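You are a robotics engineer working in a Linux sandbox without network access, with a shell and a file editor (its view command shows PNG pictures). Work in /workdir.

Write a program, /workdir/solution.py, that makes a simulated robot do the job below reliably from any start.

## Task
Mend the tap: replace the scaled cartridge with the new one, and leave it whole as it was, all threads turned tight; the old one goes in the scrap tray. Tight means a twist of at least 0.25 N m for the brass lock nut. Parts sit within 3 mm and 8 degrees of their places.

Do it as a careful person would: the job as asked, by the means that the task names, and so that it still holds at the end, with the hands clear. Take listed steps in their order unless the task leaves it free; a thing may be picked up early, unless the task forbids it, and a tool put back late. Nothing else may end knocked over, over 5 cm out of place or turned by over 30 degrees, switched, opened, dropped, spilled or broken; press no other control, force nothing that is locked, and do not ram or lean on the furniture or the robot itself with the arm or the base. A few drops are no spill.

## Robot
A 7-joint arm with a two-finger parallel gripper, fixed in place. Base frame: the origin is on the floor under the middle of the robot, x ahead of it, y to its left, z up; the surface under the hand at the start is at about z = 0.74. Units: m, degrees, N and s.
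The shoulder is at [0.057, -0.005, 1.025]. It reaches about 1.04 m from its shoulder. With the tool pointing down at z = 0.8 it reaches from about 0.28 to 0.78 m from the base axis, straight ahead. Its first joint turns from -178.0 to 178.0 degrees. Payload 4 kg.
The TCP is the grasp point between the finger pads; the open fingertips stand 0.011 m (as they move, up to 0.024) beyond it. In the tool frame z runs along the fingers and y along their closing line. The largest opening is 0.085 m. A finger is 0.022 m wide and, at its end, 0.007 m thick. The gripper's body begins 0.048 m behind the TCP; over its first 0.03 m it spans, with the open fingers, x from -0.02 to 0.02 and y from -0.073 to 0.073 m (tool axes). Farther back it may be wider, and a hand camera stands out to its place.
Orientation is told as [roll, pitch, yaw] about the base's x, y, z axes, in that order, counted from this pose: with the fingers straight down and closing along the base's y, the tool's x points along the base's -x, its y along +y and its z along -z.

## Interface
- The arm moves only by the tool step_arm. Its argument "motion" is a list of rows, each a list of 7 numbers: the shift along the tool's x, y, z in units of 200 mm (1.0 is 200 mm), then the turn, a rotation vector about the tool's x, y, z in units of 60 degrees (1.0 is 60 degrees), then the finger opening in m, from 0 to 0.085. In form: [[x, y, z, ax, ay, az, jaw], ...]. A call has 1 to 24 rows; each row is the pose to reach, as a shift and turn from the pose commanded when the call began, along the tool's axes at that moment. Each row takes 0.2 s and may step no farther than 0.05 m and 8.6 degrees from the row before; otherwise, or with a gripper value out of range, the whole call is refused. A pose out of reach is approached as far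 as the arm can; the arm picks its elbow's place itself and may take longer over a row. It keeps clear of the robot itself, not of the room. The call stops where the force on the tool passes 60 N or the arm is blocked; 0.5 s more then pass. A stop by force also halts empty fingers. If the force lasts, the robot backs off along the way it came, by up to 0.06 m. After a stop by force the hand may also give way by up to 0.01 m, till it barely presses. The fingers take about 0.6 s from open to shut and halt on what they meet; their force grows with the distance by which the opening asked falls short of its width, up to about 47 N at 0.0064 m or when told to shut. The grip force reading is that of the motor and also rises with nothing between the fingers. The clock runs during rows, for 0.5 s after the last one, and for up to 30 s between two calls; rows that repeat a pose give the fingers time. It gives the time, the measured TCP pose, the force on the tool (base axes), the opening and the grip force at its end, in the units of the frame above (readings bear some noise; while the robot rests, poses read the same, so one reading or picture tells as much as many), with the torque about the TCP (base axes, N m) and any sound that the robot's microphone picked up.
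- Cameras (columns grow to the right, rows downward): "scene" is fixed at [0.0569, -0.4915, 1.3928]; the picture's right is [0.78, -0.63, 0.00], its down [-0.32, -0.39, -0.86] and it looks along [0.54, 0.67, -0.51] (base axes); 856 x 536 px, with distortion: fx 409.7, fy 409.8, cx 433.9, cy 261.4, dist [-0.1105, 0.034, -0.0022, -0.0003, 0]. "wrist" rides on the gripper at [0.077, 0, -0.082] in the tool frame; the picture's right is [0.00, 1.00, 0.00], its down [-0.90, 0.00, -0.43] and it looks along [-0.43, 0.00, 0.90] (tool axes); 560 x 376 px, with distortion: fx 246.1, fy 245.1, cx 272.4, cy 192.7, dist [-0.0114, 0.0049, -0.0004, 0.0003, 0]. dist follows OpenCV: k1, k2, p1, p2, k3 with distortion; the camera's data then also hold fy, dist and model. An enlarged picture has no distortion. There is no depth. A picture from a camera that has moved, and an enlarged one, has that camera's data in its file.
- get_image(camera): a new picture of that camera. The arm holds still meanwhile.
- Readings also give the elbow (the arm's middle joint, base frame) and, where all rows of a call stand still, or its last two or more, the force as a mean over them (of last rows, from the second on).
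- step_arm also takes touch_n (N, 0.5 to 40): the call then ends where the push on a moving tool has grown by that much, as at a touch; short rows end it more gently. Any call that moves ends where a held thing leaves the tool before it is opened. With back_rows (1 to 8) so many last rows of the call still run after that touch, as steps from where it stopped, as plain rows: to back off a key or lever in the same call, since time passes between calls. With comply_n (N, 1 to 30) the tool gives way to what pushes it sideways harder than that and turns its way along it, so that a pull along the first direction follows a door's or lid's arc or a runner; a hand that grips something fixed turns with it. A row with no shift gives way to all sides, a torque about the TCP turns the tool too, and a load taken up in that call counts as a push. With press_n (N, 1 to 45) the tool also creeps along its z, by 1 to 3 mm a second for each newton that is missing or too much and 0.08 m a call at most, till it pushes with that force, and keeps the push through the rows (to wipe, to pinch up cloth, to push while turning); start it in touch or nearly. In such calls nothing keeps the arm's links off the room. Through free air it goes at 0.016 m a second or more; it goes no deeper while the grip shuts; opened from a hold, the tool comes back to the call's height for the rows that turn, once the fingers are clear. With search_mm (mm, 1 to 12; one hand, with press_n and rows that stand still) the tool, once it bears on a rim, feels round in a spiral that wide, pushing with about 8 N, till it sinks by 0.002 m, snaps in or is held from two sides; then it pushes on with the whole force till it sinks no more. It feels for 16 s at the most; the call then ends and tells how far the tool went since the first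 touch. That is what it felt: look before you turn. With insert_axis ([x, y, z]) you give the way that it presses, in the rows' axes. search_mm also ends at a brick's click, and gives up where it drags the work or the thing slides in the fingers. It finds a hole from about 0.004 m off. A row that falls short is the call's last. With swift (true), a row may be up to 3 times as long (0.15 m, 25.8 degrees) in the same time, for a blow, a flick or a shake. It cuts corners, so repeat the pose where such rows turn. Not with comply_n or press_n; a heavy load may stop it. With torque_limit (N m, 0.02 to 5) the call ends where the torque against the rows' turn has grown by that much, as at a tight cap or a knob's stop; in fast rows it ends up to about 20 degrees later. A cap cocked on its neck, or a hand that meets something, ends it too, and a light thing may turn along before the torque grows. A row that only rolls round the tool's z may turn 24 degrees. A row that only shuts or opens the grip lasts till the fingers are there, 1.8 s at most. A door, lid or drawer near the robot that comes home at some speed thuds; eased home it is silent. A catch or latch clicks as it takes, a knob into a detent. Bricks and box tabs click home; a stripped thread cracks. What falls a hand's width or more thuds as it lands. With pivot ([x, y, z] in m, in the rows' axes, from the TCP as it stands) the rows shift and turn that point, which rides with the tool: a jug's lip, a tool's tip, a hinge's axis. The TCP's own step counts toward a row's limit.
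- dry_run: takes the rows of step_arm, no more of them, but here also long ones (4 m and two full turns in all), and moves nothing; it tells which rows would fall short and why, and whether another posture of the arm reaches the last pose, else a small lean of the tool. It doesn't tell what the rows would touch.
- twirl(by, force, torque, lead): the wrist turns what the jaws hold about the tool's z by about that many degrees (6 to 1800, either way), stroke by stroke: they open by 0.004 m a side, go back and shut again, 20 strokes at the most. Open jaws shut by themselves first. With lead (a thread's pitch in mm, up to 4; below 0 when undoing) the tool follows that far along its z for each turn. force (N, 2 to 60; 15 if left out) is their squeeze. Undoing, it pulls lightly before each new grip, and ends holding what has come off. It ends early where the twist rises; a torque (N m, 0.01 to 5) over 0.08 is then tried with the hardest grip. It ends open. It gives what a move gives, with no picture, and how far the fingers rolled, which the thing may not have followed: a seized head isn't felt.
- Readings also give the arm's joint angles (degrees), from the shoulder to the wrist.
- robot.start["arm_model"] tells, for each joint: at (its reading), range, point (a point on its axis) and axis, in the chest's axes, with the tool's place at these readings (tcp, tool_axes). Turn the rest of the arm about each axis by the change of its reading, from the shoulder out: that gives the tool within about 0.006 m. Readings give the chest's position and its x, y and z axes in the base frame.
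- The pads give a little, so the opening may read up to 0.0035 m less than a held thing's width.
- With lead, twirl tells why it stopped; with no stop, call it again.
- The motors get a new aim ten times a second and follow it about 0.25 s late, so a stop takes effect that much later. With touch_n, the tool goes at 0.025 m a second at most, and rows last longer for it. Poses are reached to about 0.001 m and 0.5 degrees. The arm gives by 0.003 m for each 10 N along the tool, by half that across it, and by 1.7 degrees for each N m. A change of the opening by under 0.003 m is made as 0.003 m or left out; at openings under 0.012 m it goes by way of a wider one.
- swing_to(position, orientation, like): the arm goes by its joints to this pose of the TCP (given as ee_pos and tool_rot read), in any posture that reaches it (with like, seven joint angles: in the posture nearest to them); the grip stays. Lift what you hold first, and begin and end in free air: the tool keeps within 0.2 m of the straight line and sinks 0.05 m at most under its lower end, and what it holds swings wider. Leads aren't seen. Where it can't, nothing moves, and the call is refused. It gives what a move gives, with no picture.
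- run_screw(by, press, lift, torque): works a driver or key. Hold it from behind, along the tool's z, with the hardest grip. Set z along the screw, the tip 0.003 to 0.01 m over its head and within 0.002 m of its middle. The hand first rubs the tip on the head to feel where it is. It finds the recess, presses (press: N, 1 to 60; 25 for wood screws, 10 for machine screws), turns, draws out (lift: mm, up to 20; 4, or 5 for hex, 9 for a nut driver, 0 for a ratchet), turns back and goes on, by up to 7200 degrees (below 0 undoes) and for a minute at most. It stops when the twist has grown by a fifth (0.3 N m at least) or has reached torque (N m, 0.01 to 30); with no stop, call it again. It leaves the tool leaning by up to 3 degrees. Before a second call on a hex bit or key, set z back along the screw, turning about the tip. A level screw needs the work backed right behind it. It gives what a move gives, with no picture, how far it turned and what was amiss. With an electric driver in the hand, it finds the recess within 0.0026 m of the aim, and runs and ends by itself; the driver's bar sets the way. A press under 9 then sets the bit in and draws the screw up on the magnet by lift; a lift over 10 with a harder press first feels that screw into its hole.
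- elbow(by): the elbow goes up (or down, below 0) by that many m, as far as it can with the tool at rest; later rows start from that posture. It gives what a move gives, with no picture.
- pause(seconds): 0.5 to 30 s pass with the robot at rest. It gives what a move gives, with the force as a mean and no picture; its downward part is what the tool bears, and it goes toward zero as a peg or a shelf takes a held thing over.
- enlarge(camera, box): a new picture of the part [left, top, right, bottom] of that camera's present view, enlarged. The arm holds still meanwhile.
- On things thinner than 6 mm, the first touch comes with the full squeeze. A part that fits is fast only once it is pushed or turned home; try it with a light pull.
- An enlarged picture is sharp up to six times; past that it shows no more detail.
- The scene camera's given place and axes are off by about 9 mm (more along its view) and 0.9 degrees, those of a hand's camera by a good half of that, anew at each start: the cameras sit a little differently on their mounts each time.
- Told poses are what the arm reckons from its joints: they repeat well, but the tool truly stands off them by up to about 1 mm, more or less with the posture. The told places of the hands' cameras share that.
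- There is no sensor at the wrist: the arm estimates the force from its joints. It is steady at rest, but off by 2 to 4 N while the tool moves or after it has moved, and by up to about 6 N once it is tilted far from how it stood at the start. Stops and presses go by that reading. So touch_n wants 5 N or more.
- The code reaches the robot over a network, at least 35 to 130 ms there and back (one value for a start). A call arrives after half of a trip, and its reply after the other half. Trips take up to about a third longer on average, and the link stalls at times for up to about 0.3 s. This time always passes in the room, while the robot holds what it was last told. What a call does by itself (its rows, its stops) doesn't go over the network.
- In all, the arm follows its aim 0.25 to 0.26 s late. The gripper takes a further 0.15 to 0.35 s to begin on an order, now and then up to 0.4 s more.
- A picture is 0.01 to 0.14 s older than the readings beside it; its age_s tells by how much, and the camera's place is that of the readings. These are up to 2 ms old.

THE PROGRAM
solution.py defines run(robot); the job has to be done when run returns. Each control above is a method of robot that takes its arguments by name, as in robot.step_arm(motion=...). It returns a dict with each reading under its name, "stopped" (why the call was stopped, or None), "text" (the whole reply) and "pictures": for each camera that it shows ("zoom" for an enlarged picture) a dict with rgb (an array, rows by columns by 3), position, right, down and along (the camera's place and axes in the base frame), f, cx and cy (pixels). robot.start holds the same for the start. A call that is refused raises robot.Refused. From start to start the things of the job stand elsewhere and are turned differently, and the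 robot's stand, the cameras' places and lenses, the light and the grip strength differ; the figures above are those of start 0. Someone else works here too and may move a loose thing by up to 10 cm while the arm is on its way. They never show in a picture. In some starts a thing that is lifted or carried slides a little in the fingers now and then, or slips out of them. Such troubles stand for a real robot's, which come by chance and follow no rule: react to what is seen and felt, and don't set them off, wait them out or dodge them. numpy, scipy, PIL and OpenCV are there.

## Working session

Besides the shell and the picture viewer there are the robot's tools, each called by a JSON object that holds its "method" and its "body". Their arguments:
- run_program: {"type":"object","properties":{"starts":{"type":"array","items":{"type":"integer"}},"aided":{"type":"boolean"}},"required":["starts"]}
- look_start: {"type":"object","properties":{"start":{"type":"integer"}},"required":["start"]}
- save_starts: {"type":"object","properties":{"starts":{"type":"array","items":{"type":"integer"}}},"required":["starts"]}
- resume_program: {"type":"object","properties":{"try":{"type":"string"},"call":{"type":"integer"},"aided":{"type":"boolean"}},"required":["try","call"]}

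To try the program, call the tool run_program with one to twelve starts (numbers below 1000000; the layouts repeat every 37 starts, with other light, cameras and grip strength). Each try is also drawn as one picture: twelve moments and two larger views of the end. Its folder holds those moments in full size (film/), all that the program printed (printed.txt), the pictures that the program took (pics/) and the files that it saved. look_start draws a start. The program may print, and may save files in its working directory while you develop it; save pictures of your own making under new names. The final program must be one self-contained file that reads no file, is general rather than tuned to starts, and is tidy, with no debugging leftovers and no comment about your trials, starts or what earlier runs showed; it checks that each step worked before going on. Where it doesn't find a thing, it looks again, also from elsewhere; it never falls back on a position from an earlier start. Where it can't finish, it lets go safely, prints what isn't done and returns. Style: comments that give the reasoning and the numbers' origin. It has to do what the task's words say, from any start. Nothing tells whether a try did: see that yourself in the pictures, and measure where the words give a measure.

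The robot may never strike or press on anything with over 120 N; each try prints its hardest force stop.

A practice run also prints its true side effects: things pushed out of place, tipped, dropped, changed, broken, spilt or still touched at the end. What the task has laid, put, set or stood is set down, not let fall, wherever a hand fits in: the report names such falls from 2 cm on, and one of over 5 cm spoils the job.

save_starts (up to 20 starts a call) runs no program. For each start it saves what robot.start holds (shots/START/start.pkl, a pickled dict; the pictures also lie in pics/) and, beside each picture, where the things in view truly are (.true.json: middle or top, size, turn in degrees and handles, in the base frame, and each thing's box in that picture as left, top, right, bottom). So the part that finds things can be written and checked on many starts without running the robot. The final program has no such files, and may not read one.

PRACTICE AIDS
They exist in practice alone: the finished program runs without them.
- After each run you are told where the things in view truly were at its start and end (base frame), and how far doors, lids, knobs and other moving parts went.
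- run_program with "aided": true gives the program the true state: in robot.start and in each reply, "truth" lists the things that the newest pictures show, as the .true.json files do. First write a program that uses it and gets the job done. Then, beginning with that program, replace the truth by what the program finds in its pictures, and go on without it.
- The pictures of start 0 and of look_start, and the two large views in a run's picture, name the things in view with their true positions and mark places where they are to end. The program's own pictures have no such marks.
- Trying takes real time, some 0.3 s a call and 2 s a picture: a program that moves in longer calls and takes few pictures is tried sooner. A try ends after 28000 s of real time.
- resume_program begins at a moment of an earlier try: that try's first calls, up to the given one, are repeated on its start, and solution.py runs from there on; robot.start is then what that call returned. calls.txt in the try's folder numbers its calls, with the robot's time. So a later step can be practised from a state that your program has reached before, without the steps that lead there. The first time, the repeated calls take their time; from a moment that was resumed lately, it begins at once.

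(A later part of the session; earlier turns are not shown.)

```bash
cd /workdir && cat src/c_view* src/d_fit*
```

```text
# ---------------------------------------------------------------------------------------------------- pictures

class Grid:
    """A square patch of a level plane: rows run along the base's x, columns along its y."""

    def __init__(self, centre, half, cell):
        self.cell = cell
        self.size = 2 * int(round(half / cell)) + 1
        self.corner = np.array(centre[:2], float) - cell * (self.size // 2)
        self.xy = self.place(np.stack(np.indices((self.size, self.size)), axis=-1))

    def place(self, row_col):
        return self.corner + self.cell * np.asarray(row_col, float)

    def cells(self, xy):
        return tuple(np.clip(np.rint((np.asarray(xy) - self.corner) / self.cell).astype(int), 0, self.size - 1).T)

    def blobs(self, mask, least):
        """The places of the cells of each patch of at least that many square mm, the largest first."""
        count, labels, stats, _ = cv2.connectedComponentsWithStats(mask.astype(np.uint8))
        areas = stats[:, cv2.CC_STAT_AREA] * (self.cell / MM) ** 2
        return [self.xy[labels == k] for k in np.argsort(-areas) if k > 0 and areas[k] >= least]


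def disc(size):
    return cv2.getStructuringElement(cv2.MORPH_ELLIPSE, (size, size))


def tool_frame(reading):
    roll, pitch, yaw = reading["tool_rot"]
    return frame(reading["ee_pos"], yaw, pitch, roll)


def camera_frame(picture):
    pose = frame(picture["position"])
    pose[:3, :3] = Rotation.from_matrix(np.column_stack([picture[k] for k in ("right", "down", "along")])).as_matrix()
    return pose


class View:
    """A picture of the hand camera."""

    def __init__(self, picture, camera, opening):
        self.picture, self.rgb, self.camera, self.opening = picture, picture["rgb"], camera, opening
        self.told = camera_frame(picture)
        self.tool = self.told @ np.linalg.inv(camera.in_tool)
        self.focal = np.array([picture["f"], picture.get("fy", picture["f"])])
        self.centre = np.array([picture["cx"], picture["cy"]])
        self.dist = np.array(picture.get("dist", np.zeros(5)), float)
        self.found_edges = None

    def pose(self):
        return self.told @ self.camera.error

    def eye(self):
        return self.pose()[:3, 3]

    def project(self, points):
        pose = self.pose()
        local = (np.asarray(points, float) - pose[:3, 3]) @ pose[:3, :3]
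        depth = np.maximum(local[..., 2], 1e-3)
        x, y = np.clip(local[..., 0] / depth, -3, 3), np.clip(local[..., 1] / depth, -3, 3)
        k1, k2, p1, p2, k3 = self.dist
        r2 = x * x + y * y
        gain = 1 + r2 * (k1 + r2 * (k2 + r2 * k3))
        bent = np.stack([x * gain + 2 * p1 * x * y + p2 * (r2 + 2 * x * x),
                         y * gain + 2 * p2 * x * y + p1 * (r2 + 2 * y * y)], axis=-1)
        return self.centre + self.focal * bent

    def on_level(self, pixels, height=0.0):
        """Where these pixels' rays meet the level that high above the bench."""
        matrix = np.array([[self.focal[0], 0, self.centre[0]], [0, self.focal[1], self.centre[1]], [0, 0, 1]])
        flat = cv2.undistortPoints(np.asarray(pixels, float).reshape(-1, 1, 2), matrix, self.dist).reshape(-1, 2)
        pose = self.pose()
        rays = np.c_[flat, np.ones(len(flat))] @ pose[:3, :3].T
        return pose[:2, 3] + rays[:, :2] * ((BENCH + height - pose[2, 3]) / rays[:, 2:])

    def flat(self, image, grid, height=0.0):
        """The image, as it lies on the level that high above the bench."""
        pixels = self.project(np.dstack([grid.xy, np.full(grid.xy.shape[:2], BENCH + height)])).astype(np.float32)
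        return cv2.remap(image, pixels[..., 0], pixels[..., 1], cv2.INTER_LINEAR)

    def covered(self, shape, pose):
        """Mask of the pixels that a thing covers."""
        mask = np.zeros(self.rgb.shape[:2], np.uint8)
        for corners in shape.solids:
            cv2.fillConvexPoly(mask, cv2.convexHull(self.project(moved(pose, corners)).astype(np.int32)), 1)
        return mask

    def clear(self, spare=0.007):
        """Mask of the pixels that the hand does not hide, from boxes round its pads, knuckles and palm."""
        mask = np.ones(self.rgb.shape[:2], np.uint8)
        if self.opening is None:
            return mask
        pad, tip, wide = self.opening / 2, reach_of_tips(self.opening) + spare, 0.011 + spare
        for side in (1, -1):
            for x, ys, zs in ((wide, (pad - spare, pad + 0.018 + spare), (-tip, 0.025)),
                              (wide + 0.009, (pad + 0.002 - 2 * spare, 0.08), (0.008, 0.05)), (0.02, (0.0, 0.08), (0.047, 0.06))):
                corners = moved(self.tool, block((-x, x), side * np.array(ys), zs))
                cv2.fillConvexPoly(mask, cv2.convexHull(self.project(corners).astype(np.int32)), 0)
        return mask

    def edges(self):
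        """Per pixel a complex number: its size (0 to 1) tells of a crisp edge, its angle is twice that of the edge's
        normal. Stains, grain and shadows are soft, so the slope at 3 px is taken off the slope at 1 px."""
        if self.found_edges is None:
            tone, slopes = np.sqrt(self.rgb.astype(np.float32) + 8), []
            for sigma in (1.0, 3.0):
                soft = cv2.GaussianBlur(tone, (0, 0), sigma)
                slopes.append(((cv2.Sobel(soft, -1, 1, 0) + 1j * cv2.Sobel(soft, -1, 0, 1)) ** 2).sum(axis=2))
            fine, coarse = np.sqrt(np.abs(slopes))
            crisp, clear = np.maximum(fine - coarse, 0), self.clear(0.002)
            size = crisp / (crisp + 1.5 * np.median(fine) + 0.05) * clear
            self.found_edges = (size * slopes[0] / (fine ** 2 + 1e-9)).astype(np.complex64), clear, crisp
        return self.found_edges


# ---------------------------------------------------------------------------------------------------- fitting shapes

LEVEL, FREE = [0, 1, 5], [0, 1, 2, 3, 4, 5]  # the motions, as refine() numbers them, of a thing on the bench and of any


def sample(image, pixels):
    pixels = pixels.astype(np.float32).reshape(len(pixels), -1, 2)
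    if np.iscomplexobj(image):
        return sample(image.real, pixels) + 1j * sample(image.imag, pixels)
    return cv2.remap(np.ascontiguousarray(image), pixels[..., 0], pixels[..., 1], cv2.INTER_LINEAR)


def drawn(view, shape, pose):
    """The shape's outline in a view, where the hand doesn't hide it: points, pixels, normals and lengths in mm."""
    points, ways, lengths = shape.outline(pose, view.eye())
    pixels = view.project(points)
    along = view.project(points + ways * MM) - pixels
    size = np.linalg.norm(along, axis=1) + 1e-9
    lengths = lengths * size * np.linalg.norm(points - view.eye(), axis=1) / (view.focal[0] * MM)
    keep = (sample(view.edges()[1], pixels)[:, 0] > 0) & (points[:, 2] > BENCH - MM)
    return points[keep], pixels[keep], ((along[:, 1] - 1j * along[:, 0]) / size)[keep], lengths[keep]


def without(view, things):
    """The view with a strip of 1.3 mm along these things' outlines hidden, so that their edges can't pass for another's."""
    edges, clear, crisp = view.edges()
    other, clear = View(view.picture, view.camera, view.opening), clear.copy()
    for shape, pose in things:
        points, pixels, _, _ = drawn(view, shape, pose)
        for pixel, distance in zip(pixels, np.linalg.norm(points - view.eye(), axis=1)):
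            cv2.circle(clear, np.rint(pixel).astype(int).tolist(), int(1 + 1.3 * MM * view.focal[0] / distance), 0, -1)
    other.found_edges = edges * clear, clear, crisp
    return other


def across(view, pixels, normals, offsets):
    """How well the picture's edges agree with the outline, at these offsets (px) along its normals."""
    spots = pixels[:, None] + offsets[None, :, None] * np.stack([normals.real, normals.imag], axis=1)[:, None]
    found = sample(view.edges()[0], spots) * np.conj(normals ** 2)[:, None]
    return np.maximum(found.real - np.abs(found.imag), 0), spots


def scan(view, shape, poses, reach, cell=0.0016):
    """Slides each pose over the level square within reach; gives the best place for each, the best first."""
    blur = cell * view.focal[0] / np.linalg.norm(poses[0][:3, 3] - view.eye())
    edges = view.edges()[0]
    soft = np.pad(cv2.GaussianBlur(edges.real.copy(), (0, 0), 0.7 * blur) + 1j * cv2.GaussianBlur(edges.imag.copy(), (0, 0), 0.7 * blur), 1)
    shifts = Grid((0, 0), reach, cell).xy.reshape(-1, 2).astype(np.float32)
    found = []
    for pose in poses:
        points, pixels, normals, lengths = drawn(view, shape, pose)
        if len(points) < 20:
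            continue
        some = slice(None, None, 1 + len(points) // 130)
        points, pixels, weights = points[some], pixels[some], (np.conj(normals ** 2) * lengths)[some] * some.step
        # Each point slides at its own rate, which keeps the perspective right.
        rates = np.stack([view.project(points + step) - view.project(points - step) for step in np.eye(3)[:2] * 0.01], axis=-1)
        spots = (pixels[..., None].astype(np.float32) + 1.5 + (rates / 0.02).astype(np.float32) @ shifts.T).astype(np.int32)
        scores = (weights.astype(np.complex64) @ soft[spots[:, 1].clip(0, len(soft) - 1), spots[:, 0].clip(0, soft.shape[1] - 1)]).real
        found.append((scores.max() / np.sqrt(lengths.sum()), shifted(pose, np.r_[shifts[scores.argmax()], 0])))
    return [pose for _, pose in sorted(found, key=lambda f: -f[0])]


def refine(views, shape, pose, free, axes=np.eye(3), reaches=(4, 3, 2, 1.2, 0.8, 0.6)):
    """Pulls the outline onto the nearest edges, sought within a shrinking reach (mm). 'free' numbers the motions
    allowed: 0 to 2 are shifts along the axes, 3 to 5 turns about them."""
    for reach in reaches:
        rows, gaps = [], []
        for view in views:
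            points, pixels, normals, lengths = drawn(view, shape, pose)
            if len(points) < 10:
                continue
            scale = MM * view.focal[0] / np.linalg.norm(pose[:3, 3] - view.eye())
            offsets = np.linspace(-1, 1, 25) * max(reach * scale, 2.0)
            agree, spots = across(view, pixels, normals, offsets)
            best = (agree * np.sqrt(sample(view.edges()[2], spots)) * np.exp(-(offsets / offsets[-1]) ** 2)).argmax(axis=1)
            weight = np.sqrt(lengths) * agree[np.arange(len(best)), best] / scale
            motions = [a * MM for a in axes.T] + [np.cross(a, points - pose[:3, 3]) * np.radians(1) for a in axes.T]
            rates = [((view.project(points + motions[k]) - pixels) @ [1, 1j] * np.conj(normals)).real for k in free]
            rows.append(np.column_stack(rates) * weight[:, None])
            gaps.append(offsets[best] * weight)
        if not rows:
            break
        rows, gaps, step = np.concatenate(rows), np.concatenate(gaps), np.zeros(6)
        for _ in range(3):
            trust = rows / (1 + ((gaps - rows @ step[free]) / (0.4 * reach)) ** 2)[:, None]
            step[free] = np.linalg.solve(trust.T @ rows + 0.02 * np.eye(len(free)), trust.T @ gaps)
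        pose = shifted(pose, axes @ step[:3] * MM)
        pose[:3, :3] = Rotation.from_rotvec(axes @ step[3:], degrees=True).as_matrix() @ pose[:3, :3]
    return pose


def match(views, shape, pose):
    """The share of the outline that lies within 0.4 mm of an edge, and the outline's length in mm."""
    hit = whole = 0.0
    for view in views:
        _, pixels, normals, lengths = drawn(view, shape, pose)
        if len(pixels):
            scale = MM * view.focal[0] / np.linalg.norm(pose[:3, 3] - view.eye())
            hit += lengths @ across(view, pixels, normals, np.linspace(-1, 1, 5) * max(0.4 * scale, 0.7))[0].max(axis=1)
            whole += lengths.sum()
    return hit / max(whole, 60.0), whole


def best_fit(view, shape, families, reach, cell=0.0016, tries=4, free=LEVEL):
    """Of the best few poses of each family, slid on their level and refined, the one that explains most edges and is
    contradicted least. Gives the pose, its matched share (chance gives 0.15) and its outline's length."""
    fits = [(None, 0.0, 0.0)]
    for poses in families:
        for pose in scan(view, shape, poses, reach, cell)[:tries]:
            pose = refine([view], shape, pose, free)
            fits.append((pose, *match([view], shape, pose)))
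    return max(fits, key=lambda fit: fit[1] ** 2 * fit[2])
```

```bash
cd /workdir && cat src/h_bench*
```

```text
# ---------------------------------------------------------------------------------------------------- the bench

HOVER = (0.22, 0.26, 0.3, 0.35)  # the camera's heights for a close look; at the first, the fingertips are 0.13 m up


class Bench:
    """Knows where everything is, looks for it, and moves the hand clear of it."""

    def __init__(self, robot):
        self.robot, self.arm, self.camera = robot, Arm(robot), Camera(robot.start)
        self.latest = View(robot.start["pictures"]["wrist"], self.camera, robot.start["opening"])
        self.colours = Colours(self.latest)
        self.tap = self.tray = self.leaflet = self.inland = None
        self.places = {}  # the poses of the parts that are neither held nor lost
        self.held = self.handle = self.in_hand = None  # the held part's name and handle, and its pose in the tool's frame
        self.missing = None  # the part that was found neither on the bench nor on the tap
        self.unfit = []  # places where something was in the way of setting a part down
        self.stations, self.at_start = [], []

    # ------------------------------------------------------------------ moving

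    def things(self):
        fixed = [(TAP, self.tap), (TRAY, self.tray), (LEAFLET, self.leaflet)]
        return [thing for thing in fixed if thing[1] is not None] + [(PARTS[n].shape, pose) for n, pose in self.places.items()]

    def room(self, tool, opening, laden=True):
        """The least gap between the hand with its load and the things. Fingertips may come 10 mm nearer to the bench."""
        points = moved(tool, hand_points(opening))
        if self.held and laden:
            points = np.concatenate([points, moved(tool @ self.in_hand, PARTS[self.held].shape.filling)])
        return min([points[:, 2].min() - BENCH + 0.01] + [shape.gap(pose, points).min() for shape, pose in self.things()])

    def raised(self, tool, height):
        """The pose at that z or above, drawn in or out as far as the arm's joints demand."""
        tool = shifted(tool, max(0.0, height - tool[2, 3]) * UP)
        inward = np.r_[-0.002 * unit(self.arm.bearing(tool[:3, 3])), 0]
        for _ in range(150):
            overreach = self.arm.overreach(tool)
            if not overreach:
                break
            tool = shifted(tool, overreach * inward)
        return tool

    def fits(self, tool, opening, gap=0.004):
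        """Whether the hand can come down to this pose, 40 degrees off the last joint's ends."""
        return (40 <= self.arm.twist(tool) <= 320 and not self.arm.overreach(tool)
                and self.room(tool, opening, laden=False) > gap and moved(tool, hand_points(opening))[:, 2].min() > BENCH + MM
                and all(self.room(self.raised(tool, tool[2, 3] + rise), opening, laden=False) > gap for rise in (0.02, 0.05, 0.1))
                and (tilt_of(tool) < 20 or self.arm.reaches(tool)))

    def go(self, welcome="asked", **options):
        """Runs the collected rows. Tells whether they ended at a stop with the welcome word in it, as at the touch or
        torque asked for; any other stop is a setback."""
        stopped = self.arm.run(**options)
        if stopped and "left the tool" in stopped:
            # Bare fingers that leave what they pressed on are stopped in the same words.
            stopped = (self.arm.wait(2).run() or stopped) if self.held else self.arm.resume().run(**options)
        if self.held and self.arm.reading["opening"] < 0.005:
            name, self.held = self.held, None
            raise Setback(f"the {name} slipped out of the fingers")
        if stopped and welcome not in stopped:
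            raise Setback(stopped)
        return bool(stopped)

    def travel(self, goal, jaw=None):
        """Goes to a pose by the lowest way that clears everything by 12 mm, so that a load is never high up."""
        arm, start = self.arm, self.arm.pose()
        opening = self.handle.width if self.held else max(arm.jaw, jaw or 0.0)
        for height in np.arange(min(start[2, 3], goal[2, 3]), BENCH + 0.44, 0.015):
            up, down = self.raised(start, height), self.raised(goal, height)
            change = arm.state(down) - arm.state(up)
            count = 3 + int(max(np.linalg.norm(change[:3]) / 0.015, np.abs(change[3:]).sum() / 8))
            states = np.linspace(arm.state(up), arm.state(down), count)[1:-1]
            way = [self.raised(frame(state[:3], *state[3:]), height) for state in states]
            if all(self.room(tool, opening) > 0.012 for tool in way):
                break
        pace = {"step": 0.035, "turn": 12.0} if self.held else {"step": 0.065, "turn": 18.0}
        if up[2, 3] > start[2, 3] + MM:
            arm.to(up, **pace).wait(1)
        for tool in way[3::4] + [down]:
            arm.to(tool, jaw=jaw, **pace)
        if down[2, 3] > goal[2, 3] + MM:
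            arm.wait(1).to(goal, **pace)
        arm.wait(2)
        self.go()

    # ------------------------------------------------------------------ looking

    def look(self):
        return View(self.robot.get_image(camera="wrist")["pictures"]["wrist"], self.camera, self.arm.reading["opening"])

    def zoom(self, point, size):
        """An enlarged picture that is 'size' metres high at this point."""
        wide = self.latest
        wide.told = tool_frame(self.arm.reading) @ self.camera.in_tool
        whole = np.array(wide.rgb.shape[1::-1], float)
        half = whole / 2 * min(1.0, wide.focal[1] * size / np.linalg.norm(point - wide.eye()) / whole[1])
        middle = np.clip(wide.project(point), half, whole - half)
        reply = self.robot.enlarge(camera="wrist", box=[int(v) for v in np.r_[middle - half, middle + half]])
        return View(reply["pictures"]["zoom"], self.camera, self.arm.reading["opening"])

    def hover(self, xy, heights, yaw=None, back=0.0):
        """Brings the camera over a place, at the first of these heights where the hand has room. It looks toward the
        fingers and sees only 40 mm the other way, so for a long thing it has to stand back."""
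        outward = self.arm.bearing(xy) + 180
        opening = self.handle.width if self.held else 0.085
        yaws = [outward] if yaw is None else [yaw, yaw + 180, outward]
        for height, pitch, turned in itertools.product(heights, (0, 15, 30, 45), yaws):
            tool = frame((0, 0, 0), turned, pitch)
            tool = shifted(tool, at(xy, height) - moved(tool, self.camera.in_tool[:3, 3] + (back, 0, 0)))
            if self.room(tool, opening) > 0.012 and self.fits(tool, opening, 0.01):
                self.travel(tool, None if self.held else 0.085)
                return True
        return False

    def station(self, bearing, pitch, twist=180):
        """From 0.4 m up and 0.5 m out, a picture covers a metre of the bench, and the hand passes over the leaflet."""
        return frame(at(self.arm.shoulder[:2] + 0.49 * unit(bearing), 0.4), bearing + twist, pitch)

    def view_from(self, station):
        arm = self.arm
        self.travel(station, None if self.held else 0.085)
        if not self.held and abs(wrap(arm.reading["joint angles"][0] - arm.bearing(arm.pos))) > 45:
            with contextlib.suppress(self.robot.Refused):
                arm.unwind(station)
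        return self.look()

    def spot_tap(self, view):
        """The tap's rough pose, from its dark plate and then its outline, of which 0.3 matches in a wide picture.
        Floor tiles may match as well, but have no wood in view all round them."""
        wood, around = self.colours.masks(view)["wood"], np.concatenate([ring(130, 0), ring(170, 0)]) * MM
        for cells in self.colours.patches(view, "dark", 2500, 0.02)[:5]:
            poses = [frame(at(cells.mean(axis=0), 0), yaw) for yaw in range(0, 360, 10)]
            pose, share, _ = best_fit(view, WHOLE_TAP, [poses], 0.07, 0.004, 3)
            if share > 0.26 and sample(wood, view.project(moved(pose, around))).mean() > 0.45:
                if all(np.linalg.norm(pose[:2, 3] - xy) > 0.1 for xy in self.unfit):
                    return pose
        return None

    def spot_tray(self, views):
        """Notes the tray's pose if one of the views shows it, and tells whether one did."""
        found = []
        for view in views:
            for cells in self.colours.patches(view, "red", 4000, 0.02)[:2]:
                poses = [frame(at(cells.mean(axis=0), 0), yaw) for yaw in range(0, 180, 6)]
                pose, share, length = best_fit(view, TRAY, [poses], 0.04, 0.003, 3)
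                if pose is not None and len(cells) > 1500:
                    found.append((share * length, pose))
        if found:
            self.tray = max(found, key=lambda f: f[0])[1]
        return bool(found)

    def map_bench(self, views):
        """Notes how far each place lies from the bench's edges, and where the leaflet stands."""
        grid = Grid(self.tap[:3, 3], 0.7, 0.004)
        forward = (grid.xy - self.tap[:2, 3]) @ self.tap[:2, 0]
        seen, wood, paper, top = np.zeros((4, grid.size, grid.size), np.uint8)
        for view in views:
            masks = self.colours.masks(view)
            beside = 1 - cv2.dilate(view.covered(WHOLE_TAP, self.tap), disc(11))
            seen += view.flat(view.clear() * beside, grid)
            wood += view.flat(masks["wood"] * beside, grid)
            paper |= cv2.morphologyEx(view.flat(masks["paper"] * beside, grid), cv2.MORPH_OPEN, disc(5))
        # The top is the largest patch of wood. Closing it by 0.2 m fills in stains and things.
        likely = cv2.morphologyEx(cv2.medianBlur((3 * wood > seen).astype(np.uint8), 7), cv2.MORPH_OPEN, disc(7))
        top[grid.cells(grid.blobs(likely, 0)[0])] = 1
        top = cv2.morphologyEx(top, cv2.MORPH_CLOSE, disc(51))
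        # In warm light much of the floor passes for wood, but only the top has whole 10 mm strips of it.
        strips = (np.maximum(forward, 0) / 0.01).astype(int)
        whole = np.bincount(strips.ravel(), wood.ravel()) > 0.95 * np.maximum(np.bincount(strips.ravel(), seen.ravel()), 400)
        top[strips > np.flatnonzero(whole).max(initial=30)] = 0
        self.inland = grid, cv2.distanceTransform(top, cv2.DIST_L2, 5) * grid.cell
        behind = cv2.morphologyEx(paper * (forward < -0.05), cv2.MORPH_CLOSE, disc(9))
        sheets = [c for c in grid.blobs(behind, 8000) if np.linalg.norm(c - self.tap[:2, 3], axis=1).min() < 0.4]
        if sheets:
            # The lower edge stands on the bench, so all views agree on it: it is the longest side that faces forward.
            hull = sheets[0][ConvexHull(sheets[0]).vertices]
            facing = [(np.linalg.norm(b - a), heading(b - a) - 90) for a, b in zip(hull, np.roll(hull, -1, axis=0))]
            front = heading(self.tap[:, 0])
            yaw = max(facing, key=lambda f: f[0] * (abs(wrap(f[1] - front)) < 40))[1]
            ahead, aside = sheets[0] @ unit(yaw), sheets[0] @ unit(yaw + 90)
            ends = aside[ahead > ahead.max() - 0.02]
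            # Where only a part of the edge was seen, its end nearer to the tap is the sure one.
            near, far = sorted((ends.min(), ends.max()), key=lambda end: abs(end - self.tap[:2, 3] @ unit(yaw + 90)))
            self.leaflet = frame(at(ahead.max() * unit(yaw) + (near + 0.21 * np.sign(far - near)) * unit(yaw + 90), 0), yaw)

    def survey(self):
        arm, start = self.arm, self.robot.start
        bearing, side = arm.bearing(start["ee_pos"]), 90 if arm.twist(arm.pose()) < 180 else 270
        views = [self.view_from(self.station(bearing, 0, side)), View(start["pictures"]["wrist"], self.camera, start["opening"])]
        further = (self.view_from(self.station(bearing + turn, 18)) for turn in (0, 40, 80, 20, -40, -80, -20))
        self.tap = next((pose for pose in map(self.spot_tap, itertools.chain(views, further)) if pose is not None), None)
        if self.tap is None:
            self.unfit = []
            raise Setback("the tap is nowhere to be seen")
        # Should this not be the tap after all, the next attempt looks elsewhere.
        self.unfit.append(self.tap[:2, 3])
        self.places = {name: self.seat(name) for name in ("lever", "shroud", "nut", OLD)}
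        middle = arm.bearing(self.tap[:3, 3])
        side = 22 if wrap(arm.bearing(arm.pos) - middle) > 0 else -22
        self.stations = [self.station(middle + side, 15), self.station(middle, 28), self.station(middle - side, 15)]
        self.at_start = [self.view_from(station) for station in self.stations]
        if not self.hover(self.tap[:2, 3], (0.35, 0.39), heading(self.tap[:, 0])):
            raise Setback("the camera can't get over the tap")
        self.stations.append(arm.pose())
        self.at_start.append(self.look())
        views += self.at_start
        self.camera.calibrate(views, self.colours)
        close = self.zoom(moved(self.tap, (0.01, 0, 0.03)), 0.22)
        tap, share, _ = best_fit(close, WHOLE_TAP, [[self.tap @ frame(yaw=turn) for turn in (-3, 0, 3)]], 0.03)
        if share < 0.3:
            raise Setback("the tap doesn't look as it should")
        self.move_tap(tap)
        self.map_bench(views)
        self.spot_tray(self.at_start)
        leads = self.blue_leads(self.at_start)
        if leads:
            self.places[NEW] = frame(at(leads[0], 0))

    def seat(self, name):
        return self.tap @ frame(PARTS[name].seat * UP)

    def on_tap(self, name):
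        return name in self.places and np.allclose(self.places[name], self.seat(name))

    def loose(self):
        """The parts that are lost or lie about: not held, not on the tap and not scrapped."""
        return [name for name in PARTS if not (name == self.held or self.on_tap(name) or (name == OLD and self.in_tray()))]

    def in_tray(self):
        return OLD in self.places and all(self.level(moved(self.places[OLD], z * UP)[:2]) == TRAY_FLOOR for z in (0.0, 0.06))

    def move_tap(self, pose):
        mounted = [name for name in PARTS if self.on_tap(name)]
        self.tap = pose
        self.places.update({name: self.seat(name) for name in mounted})

    def level(self, xy):
        """The height of what a part would lie on at this place."""
        for pose, half, height in ((self.tray, (0.062, 0.047), TRAY_FLOOR), (self.tap, (0.05, 0.055), DECK)):
            if pose is not None and (np.abs(moved(np.linalg.inv(pose), at(xy, 0))[:2]) < half).all():
                return height
        return 0.0

    def blue_leads(self, views):
        """Where the new cartridge may be, nearest to the tap first. The blue marks on lever and hose are too small to count."""
        patches = [cells for view in views for cells in self.colours.patches(view, "blue", 300, 0.025)]
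        leads = self.distinct([cells.mean(axis=0) for cells in sorted(patches, key=len, reverse=True) if len(cells) < 1500])
        return sorted(leads, key=lambda xy: np.linalg.norm(xy - self.tap[:2, 3]))

    def change_leads(self, views):
        """Where the bench looks other than it did from the same stations at the start, apart from known things."""
        grid, patches = Grid(self.tap[:3, 3], 0.7, 0.002), []
        for now, then in zip(views, self.at_start):
            known = np.max([now.covered(shape, pose) for shape, pose in self.things() + [(WHOLE_TAP, self.tap)]], axis=0)
            valid = now.flat(now.clear() * (1 - cv2.dilate(known, disc(7))), grid, 0.0) * then.flat(then.clear(), grid, 0.0)
            valid = cv2.erode(valid, disc(5)) * (self.inland[1][self.inland[0].cells(grid.xy)].T > 0) > 0
            change = now.flat(tints(now.rgb), grid) - then.flat(tints(then.rgb), grid)
            change = np.abs(change - np.median(change[valid], axis=0)) @ [1.0, 1.0, 0.6]
            mask = cv2.morphologyEx(((change > 0.25) & valid).astype(np.uint8), cv2.MORPH_CLOSE, disc(7))
            # The change lies on the bench in this map; a part's middle is 15 mm above it.
            patches += [(len(cells), now.on_level(now.project(at(cells.mean(axis=0), 0)), 0.015)[0])
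                        for cells in grid.blobs(cv2.morphologyEx(mask, cv2.MORPH_OPEN, disc(3)), 300)]
        return self.distinct([xy for _, xy in sorted(patches, key=lambda p: -p[0])])

    def distinct(self, leads):
        kept = []
        for xy in leads:
            on_bench = np.linalg.norm(xy - self.arm.shoulder[:2]) < 0.95 and self.inland[1][self.inland[0].cells(xy)] > 0.012
            if on_bench and all(np.linalg.norm(xy - other) > 0.04 for other in kept):
                kept.append(xy)
        return kept

    def rest_poses(self, name, rest, xy):
        """The poses, all the way round, in which the part lies like this with its middle at this place."""
        shape, on_end, poses = PARTS[name].shape, name != "lever" and rest.pitch % 180 == 0, []
        for yaw in [0] if name in ROUND and on_end else range(0, 360, 6 if name == "lever" else 10):
            pose = frame((0, 0, 0), yaw, rest.pitch, rest.roll)
            middle = 0.0 if on_end else shape.middle(pose)[:2]
            poses.append(shape.resting(shifted(pose, at(xy - middle, 0)), self.level(xy) - rest.sunk))
        return poses

    def examine(self, name, xy, unsure, yaw=None):
        """Looks closely for a part whose middle is within 'unsure' of a place. If it is there, notes its pose and
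        gives the picture."""
        part, (size, back) = PARTS[name], (0.13, 0.04) if name == "lever" else (0.065, 0.0)
        view = pose = middle = None
        for reach in (unsure, 0.03):
            if not self.hover(xy, HOVER, yaw, back):
                break
            view = self.zoom(at(xy, 0.02), 2 * reach + size)
            pose, share, _ = best_fit(view, part.shape, [self.rest_poses(name, rest, xy) for rest in part.rests], reach)
            if not self.believable(name, view, pose, share):
                return None
            middle = part.shape.middle(pose)
            if np.linalg.norm(middle[:2] - xy) < 0.022 or jammed(name, pose):
                break
            xy = middle[:2]
        if not view:
            return None
        # Which face of a nut on its side is the open one shows only from along its axis.
        if name == "nut" and 30 < tilt_of(pose) < 150 and self.hover(middle[:2], HOVER, heading(pose[:, 2]), 0.11):
            turned, share, _ = best_fit(self.zoom(middle, 0.125), NUT, [[pose], [spun(pose, middle, 180)]], 0.02)
            pose = spun(pose, middle, 180) if share and turned[:3, 2] @ pose[:3, 2] < 0 else pose
        self.places[name] = pose
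        return view

    def believable(self, name, view, pose, share):
        """In plain view a part matches by 0.45 or more, other things by up to 0.4. One that isn't on the tap either may
        be partly hidden, and then less will do. Glare bleaches brass, so that colour only settles a doubtful match."""
        if share < (0.3 if name == self.missing else 0.42):
            return False
        shape, masks = PARTS[name].shape, self.colours.masks(view)
        inside = view.covered(shape, pose) > 0
        blue, brass = masks["blue"][inside].mean() > 0.25, masks["brass"][inside].mean() > 0.1
        gaps = [PARTS[other].shape.gap(place, shape.middle(pose)[None])[0] for other, place in self.places.items() if other != name]
        return blue == (name == NEW) and (share > 0.6 or brass == (name == "nut")) and min(gaps, default=1.0) > 0.003

    def examine_tap(self, name):
        """Looks for a part that has fallen back onto the tap and hangs there askew. Notes its pose and gives the picture."""
        part, seat, lever = PARTS[name], self.seat(name), name == "lever"
        if not self.hover(self.tap[:2, 3], (0.33, 0.37), heading(self.tap[:, 0]), 0.03 * lever):
            return None
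        core = np.array([0, 0, part.handles[-1].width / 2])
        view = self.zoom(moved(seat, core), 0.2 if lever else 0.13)
        turns = [(tilt, 0) for tilt in (0, 20, 40, 60, 80)] + [(20, 35), (20, -35), (50, 40), (50, -40)] * lever
        families = [[frame(moved(seat, core + rise * UP), yaw, pitch, roll) @ frame(-core)
                     for rise in (0.006, 0.018, 0.03) for yaw in range(0, 360, 8 if lever else 20)] for pitch, roll in turns]
        pose, share, _ = best_fit(view, part.shape, families, 0.024, free=FREE)
        if share < 0.36:
            return None
        off = np.linalg.inv(seat) @ pose
        if tilt_of(off) < 12 and np.linalg.norm(off[:2, 3]) < 0.006 and not (lever and abs(heading(off[:, 0])) > 12):
            return None
        self.places[name] = pose
        return view

    def find(self, name):
        """Finds a loose part: where it was left, anywhere on the bench, or askew on the tap. Gives the picture, or None."""
        if name in self.places:
            pose, lever = self.places[name], name == "lever"
            xy, yaw = moved(pose, (0.037 * lever, 0, 0.01))[:2], heading(pose[:, 0]) if lever else None
            view = self.examine_tap(name) if perched(name, pose) else self.examine(name, xy, 0.03, yaw)
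            if view:
                return view
            del self.places[name]
        views = [self.view_from(station) for station in self.stations]
        self.spot_tray(views)
        leads = (self.blue_leads(views) if name == NEW else self.change_leads(views))[:6]
        for xy in leads:
            view = self.examine(name, xy, 0.05)
            if view:
                return view
        self.unfit += leads
        return self.examine_tap(name)
```

```bash
cd /workdir && cat src/e_camera.py src/f_colour.py src/g_arm.py
```

```text
class Camera:
    """The hand camera sits a little off its told place. Only with the right error do all views agree about the
    bench's stains and grain, and do the open pads show where they are."""

    def __init__(self, start):
        self.in_tool = np.linalg.inv(tool_frame(start)) @ camera_frame(start["pictures"]["wrist"])
        self.error = np.eye(4)
        self.seen, self.pairs = [], []

    def calibrate(self, views, colours):
        self.error, self.seen, self.pairs = np.eye(4), [], []
        for view in views:
            self.add(view, colours.masks(view)["wood"])
        self.solve()

    def add(self, view, wood):
        eye = view.eye()
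        grid = Grid(eye, min(0.5, 1.3 * (eye[2] - BENCH)), 0.0012)
        grey = cv2.cvtColor(view.flat(view.rgb, grid), cv2.COLOR_RGB2GRAY)
        mask = cv2.morphologyEx(view.flat(wood, grid), cv2.MORPH_CLOSE, np.ones((15, 15), np.uint8))
        mask = cv2.erode(mask * view.flat(view.clear(), grid), np.ones((15, 15), np.uint8))
        keys, words = cv2.SIFT_create(1500, contrastThreshold=0.012).detectAndCompute(grey, mask)
        if len(keys) < 10:
            return
        # OpenCV's SIFT tells places a quarter pixel too far down and right.
        spots = grid.place(np.array([k.pt[::-1] for k in keys]) - 0.25)
        pixels = view.project(np.c_[spots, np.full(len(spots), BENCH)])
        for other, other_pixels, other_words in self.seen:
            near = np.linalg.norm(spots[:, None] - other.on_level(other_pixels)[None], axis=2) < 0.05
            found = cv2.BFMatcher().knnMatch(words, other_words, k=2, mask=near.astype(np.uint8))
            good = np.array([(m[0].queryIdx, m[0].trainIdx) for m in found
                             if len(m) == 2 and m[0].distance < 0.7 * m[1].distance])
            if len(good) >= 8:
                self.pairs.append((view, pixels[good[:, 0]], other, other_pixels[good[:, 1]]))
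        self.seen.append((view, pixels, words))

    def solve(self):
        """Matches are good to about 0.8 mm; the told place to about 6 mm and 0.6 degrees."""
        def misfit(error, pads=None):
            self.error = frame(error[3:] * 0.006 if pads is None else (0, 0, 0), *error[:3] * 0.6)
            if pads is not None:
                self.error[:3, 3] = np.linalg.inv(self.in_tool)[:3, 3] - self.error[:3, :3] @ pads
            return np.concatenate([(a.on_level(pa) - b.on_level(pb)).ravel() / 0.0008 for a, pa, b, pb in self.pairs] + [error])

        rough = least_squares(misfit, np.zeros(6), loss="soft_l1", f_scale=2.0, bounds=(-3, 3)).x
        misfit(rough)
        # The bench leaves the camera's shift unsure by 2 mm. The pads pin it, and the bench then tells the turn alone.
        pads = []
        for view, _, _ in self.seen:
            bare = View(view.picture, self, None)
            pose = refine([bare], PADS, view.tool, [0, 1], view.pose()[:3, :3], reaches=(4, 3, 2, 1, 1))
            pads.append(moved(np.linalg.inv(view.pose()), pose[:3, 3]))
        pads = np.median(pads, axis=0)
        misfit(least_squares(misfit, rough[:3], loss="cauchy", bounds=(-3.5, 3.5), args=(pads,)).x, pads)


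# ---------------------------------------------------------------------------------------------------- colours

def tints(rgb):
    """log(R / G), log(B / G) and log(G). Shade changes only the last, a colour cast only shifts the first two."""
    red, green, blue = np.log(cv2.GaussianBlur(rgb.astype(np.float32), (0, 0), 1.0) + 6).transpose(2, 0, 1)
    return np.dstack([red - green, blue - green, green])


class Colours:
    """Tells colours by how they differ from the bench's wood, which lies under the hand at the start."""

    def __init__(self, view):
        grid = Grid(view.tool[:3, 3], 0.25, 0.004)
        near = view.flat(tints(view.rgb), grid)[view.flat(view.clear() * (view.rgb.max(axis=2) < 250), grid) > 0]
        # Floor, robot and paper are greyer than the wood, stains and shadows darker.
        near = near[near[:, 1] <= np.median(near[:, 1])]
        self.wood = np.median(near[near[:, 2] >= np.median(near[:, 2])], axis=0)

    def masks(self, view):
        red, blue, light = (tints(view.rgb) - self.wood).transpose(2, 0, 1)
        clear = view.clear() > 0
        wood = (np.abs(red) < 0.13) & (np.abs(blue) < 0.17) & clear
        light = light - (np.median(light[wood]) if wood.any() else 0.0)
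        found = {"wood": wood, "red": red > 0.55, "blue": (red < -0.27) & (blue - red > 0.85), "brass": blue < -0.3,
                 "dark": (red < -0.06) & (blue > 0.17) & (light < -0.35), "paper": (blue > 0.15) & (red < 0) & (light > -0.1)}
        return {name: (mask & clear).astype(np.uint8) for name, mask in found.items()}

    def patches(self, view, colour, least, height):
        """Patches of a colour that have the bench's wood round them, unlike bricks, floor and the leaflet's drawings."""
        masks, grid = self.masks(view), Grid(view.eye(), 0.7, 0.002)
        wood, seen = view.flat(masks["wood"], grid, height), view.flat(view.clear(), grid, height)
        mask = cv2.morphologyEx(view.flat(masks[colour], grid, height), cv2.MORPH_CLOSE, np.ones((5, 5), np.uint8))
        found = []
        for cells in grid.blobs(mask, least):
            inside = cv2.fillConvexPoly(np.zeros_like(mask), cv2.convexHull(np.column_stack(grid.cells(cells)[::-1]).astype(np.int32)), 1)
            around = (cv2.dilate(inside, np.ones((31, 31), np.uint8)) > inside) & (seen > 0)
            if np.ptp(cells, axis=0).max() < 0.3 and wood[around].sum() > 0.4 * around.sum():
                found.append(cells)
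        return found


# ---------------------------------------------------------------------------------------------------- the arm

class Setback(Exception):
    """A step went wrong in a way that another attempt may mend."""


class Arm:
    """Collects rows with to() and wait(), and sends them with run(). Its yaw is never wrapped: the twist, which is
    the yaw less the hand's bearing from the base, has to stay between 0 and 360, where the last joint ends."""

    FLIP = np.diag([-1.0, 1.0, -1.0])

    def __init__(self, robot):
        self.robot, self.reading, self.queue, self.unsent, self.heard = robot, robot.start, [], [], ""
        model = robot.start["arm_model"]
        self.shoulder = np.array([*model["point"][0][:2], model["point"][1][2]]) + robot.start["chest position"]
        self.jaw = min(0.085, self.reading["opening"])
        self.sync()

    def bearing(self, xy):
        return heading(np.asarray(xy)[:2] - self.shoulder[:2])

    def twist(self, tool):
        return (heading(tool[:, 0]) - self.bearing(tool[:3, 3])) % 360.0

    def overreach(self, tool):
        """1 if the arm, with its elbow up, would come within 7 mm of straight or 5 degrees of the wrist's limit of 117;
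        -1 if it would fold to near the elbow's limit, which leaves 0.24 m from shoulder to wrist; else 0.
        The lengths are those of the arm's model: upper arm, forearm, and from the wrist to the TCP."""
        upper, fore, hand = 0.421, 0.314, 0.31
        line = moved(tool, hand * UP) - self.shoulder
        span = np.linalg.norm(line)
        at_wrist = np.degrees(np.arccos(np.clip((span ** 2 + fore ** 2 - upper ** 2) / (2 * span * fore), -1, 1)))
        outward, rising = unit(heading((np.hypot(*line[:2]), line[2])) - at_wrist)
        forearm = np.r_[outward * unit(heading(line)), rising]
        return -1 if span < 0.26 else int(span > upper + fore - 0.007 or forearm @ tool[:3, 2] > -np.cos(np.radians(112)))

    def here(self):
        return np.array(self.reading["ee_pos"], float)

    def force(self):
        return np.array(self.reading.get("mean force", self.reading["ft_force"]), float)

    def pose(self):
        return frame(self.pos, *self.angles)

    def sync(self):
        """After a stop, the robot's commanded pose is the measured one."""
        roll, pitch, yaw = self.reading["tool_rot"]
        # The last joint reads about the twist less 180, which tells on which side of its dead zone the hand is.
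        about = self.bearing(self.here()) + self.reading["joint angles"][6] + 180.0
        self.pos, self.angles = self.here(), np.array([about + wrap(yaw - about), pitch, roll])
        self.sent = self.pose()

    def state(self, pose):
        roll, pitch = heading((pose[2, 2], pose[2, 1])), -np.degrees(np.arcsin(pose[2, 0]))
        return np.r_[pose[:3, 3], self.bearing(pose[:3, 3]) + self.twist(pose), pitch, roll]

    def to(self, goal=None, yaw=None, jaw=None, step=0.045, turn=8.0):
        """A straight move to a point or a pose, by at most this step and turn a row."""
        start = np.r_[self.pos, self.angles]
        end = self.state(goal) if np.ndim(goal) == 2 else np.r_[self.pos if goal is None else goal, self.angles]
        end[3] = end[3] if yaw is None else yaw
        self.pos, self.angles, self.jaw = end[:3], end[3:], self.jaw if jaw is None else min(jaw, 0.085)
        count = max(1, int(np.ceil(max(np.linalg.norm((end - start)[:3]) / step, np.abs((end - start)[3:]).sum() / turn))))
        self.queue += [(start + (end - start) * i / count, self.jaw) for i in range(1, count + 1)]
        return self

    def wait(self, rows):
        self.queue += [(np.r_[self.pos, self.angles], self.jaw)] * rows
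        return self

    def rows(self, queue):
        """The rows as step_arm takes them, and whether one of them is so long that it needs 'swift'."""
        rows, spin, swift, last = [], np.zeros(3), False, self.sent
        axes = self.sent[:3, :3] @ self.FLIP
        for state, jaw in queue:
            pose = frame(state[:3], *state[3:])
            vector = Rotation.from_matrix(axes.T @ pose[:3, :3] @ self.FLIP).as_rotvec(degrees=True)
            spin = vector * (1.0 - 360.0 / np.linalg.norm(vector)) if np.linalg.norm(vector - spin) > 180.0 else vector
            step = np.linalg.inv(last) @ pose
            swift |= np.linalg.norm(step[:3, 3]) > 0.0495 or np.degrees(Rotation.from_matrix(step[:3, :3]).magnitude()) > 8.55
            rows.append(np.r_[axes.T @ (state[:3] - self.sent[:3, 3]) / 0.2, spin / 60.0, jaw].tolist())
            last = pose
        return rows, bool(swift), last

    def reaches(self, pose):
        """Asks the robot whether its joints allow this pose."""
        reply = self.robot.dry_run(motion=self.rows([(self.state(pose), self.jaw)])[0])
        return "fall short" not in reply["text"]

    def unwind(self, tool):
        """Swings to a pose in free air with the elbow up. With its shoulder turned aside, as it may start, the first
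        joint would run into its end later."""
        state = self.state(tool)
        like = [self.bearing(state[:3]), 25, 0, 57, 0, 98, self.twist(tool) - 180]
        self.reading = self.robot.swing_to(position=state[:3].tolist(), orientation=[state[5], state[4], wrap(state[3])], like=like)
        self.sync()

    def elbow(self, by):
        self.reading = self.robot.elbow(by=by)
        self.sync()

    def run(self, **options):
        """Sends the rows, 24 to a call. If the arm stops, tells why and keeps the rows that are left in 'unsent'."""
        queue, self.queue, self.heard = self.queue, [], ""
        for first in range(0, len(queue), 24):
            rows, swift, pose = self.rows(queue[first:first + 24])
            self.reading = self.robot.step_arm(motion=rows, **options, **({"swift": True} if swift else {}))
            self.sent, self.heard = pose, self.heard + self.reading.get("heard", "")
            stopped = self.reading["stopped"] or ("out of reach" if "out of reach" in self.reading["text"] else None)
            if stopped:
                row = re.search(r"row (\d+)", stopped)
                self.unsent = queue[first + (int(row[1]) - 1 if row else 0):]
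                self.sync()
                return stopped
        return None

    def resume(self):
        state = self.unsent[-1][0]
        self.queue, self.pos, self.angles = self.unsent, state[:3], state[3:]
        return self
```

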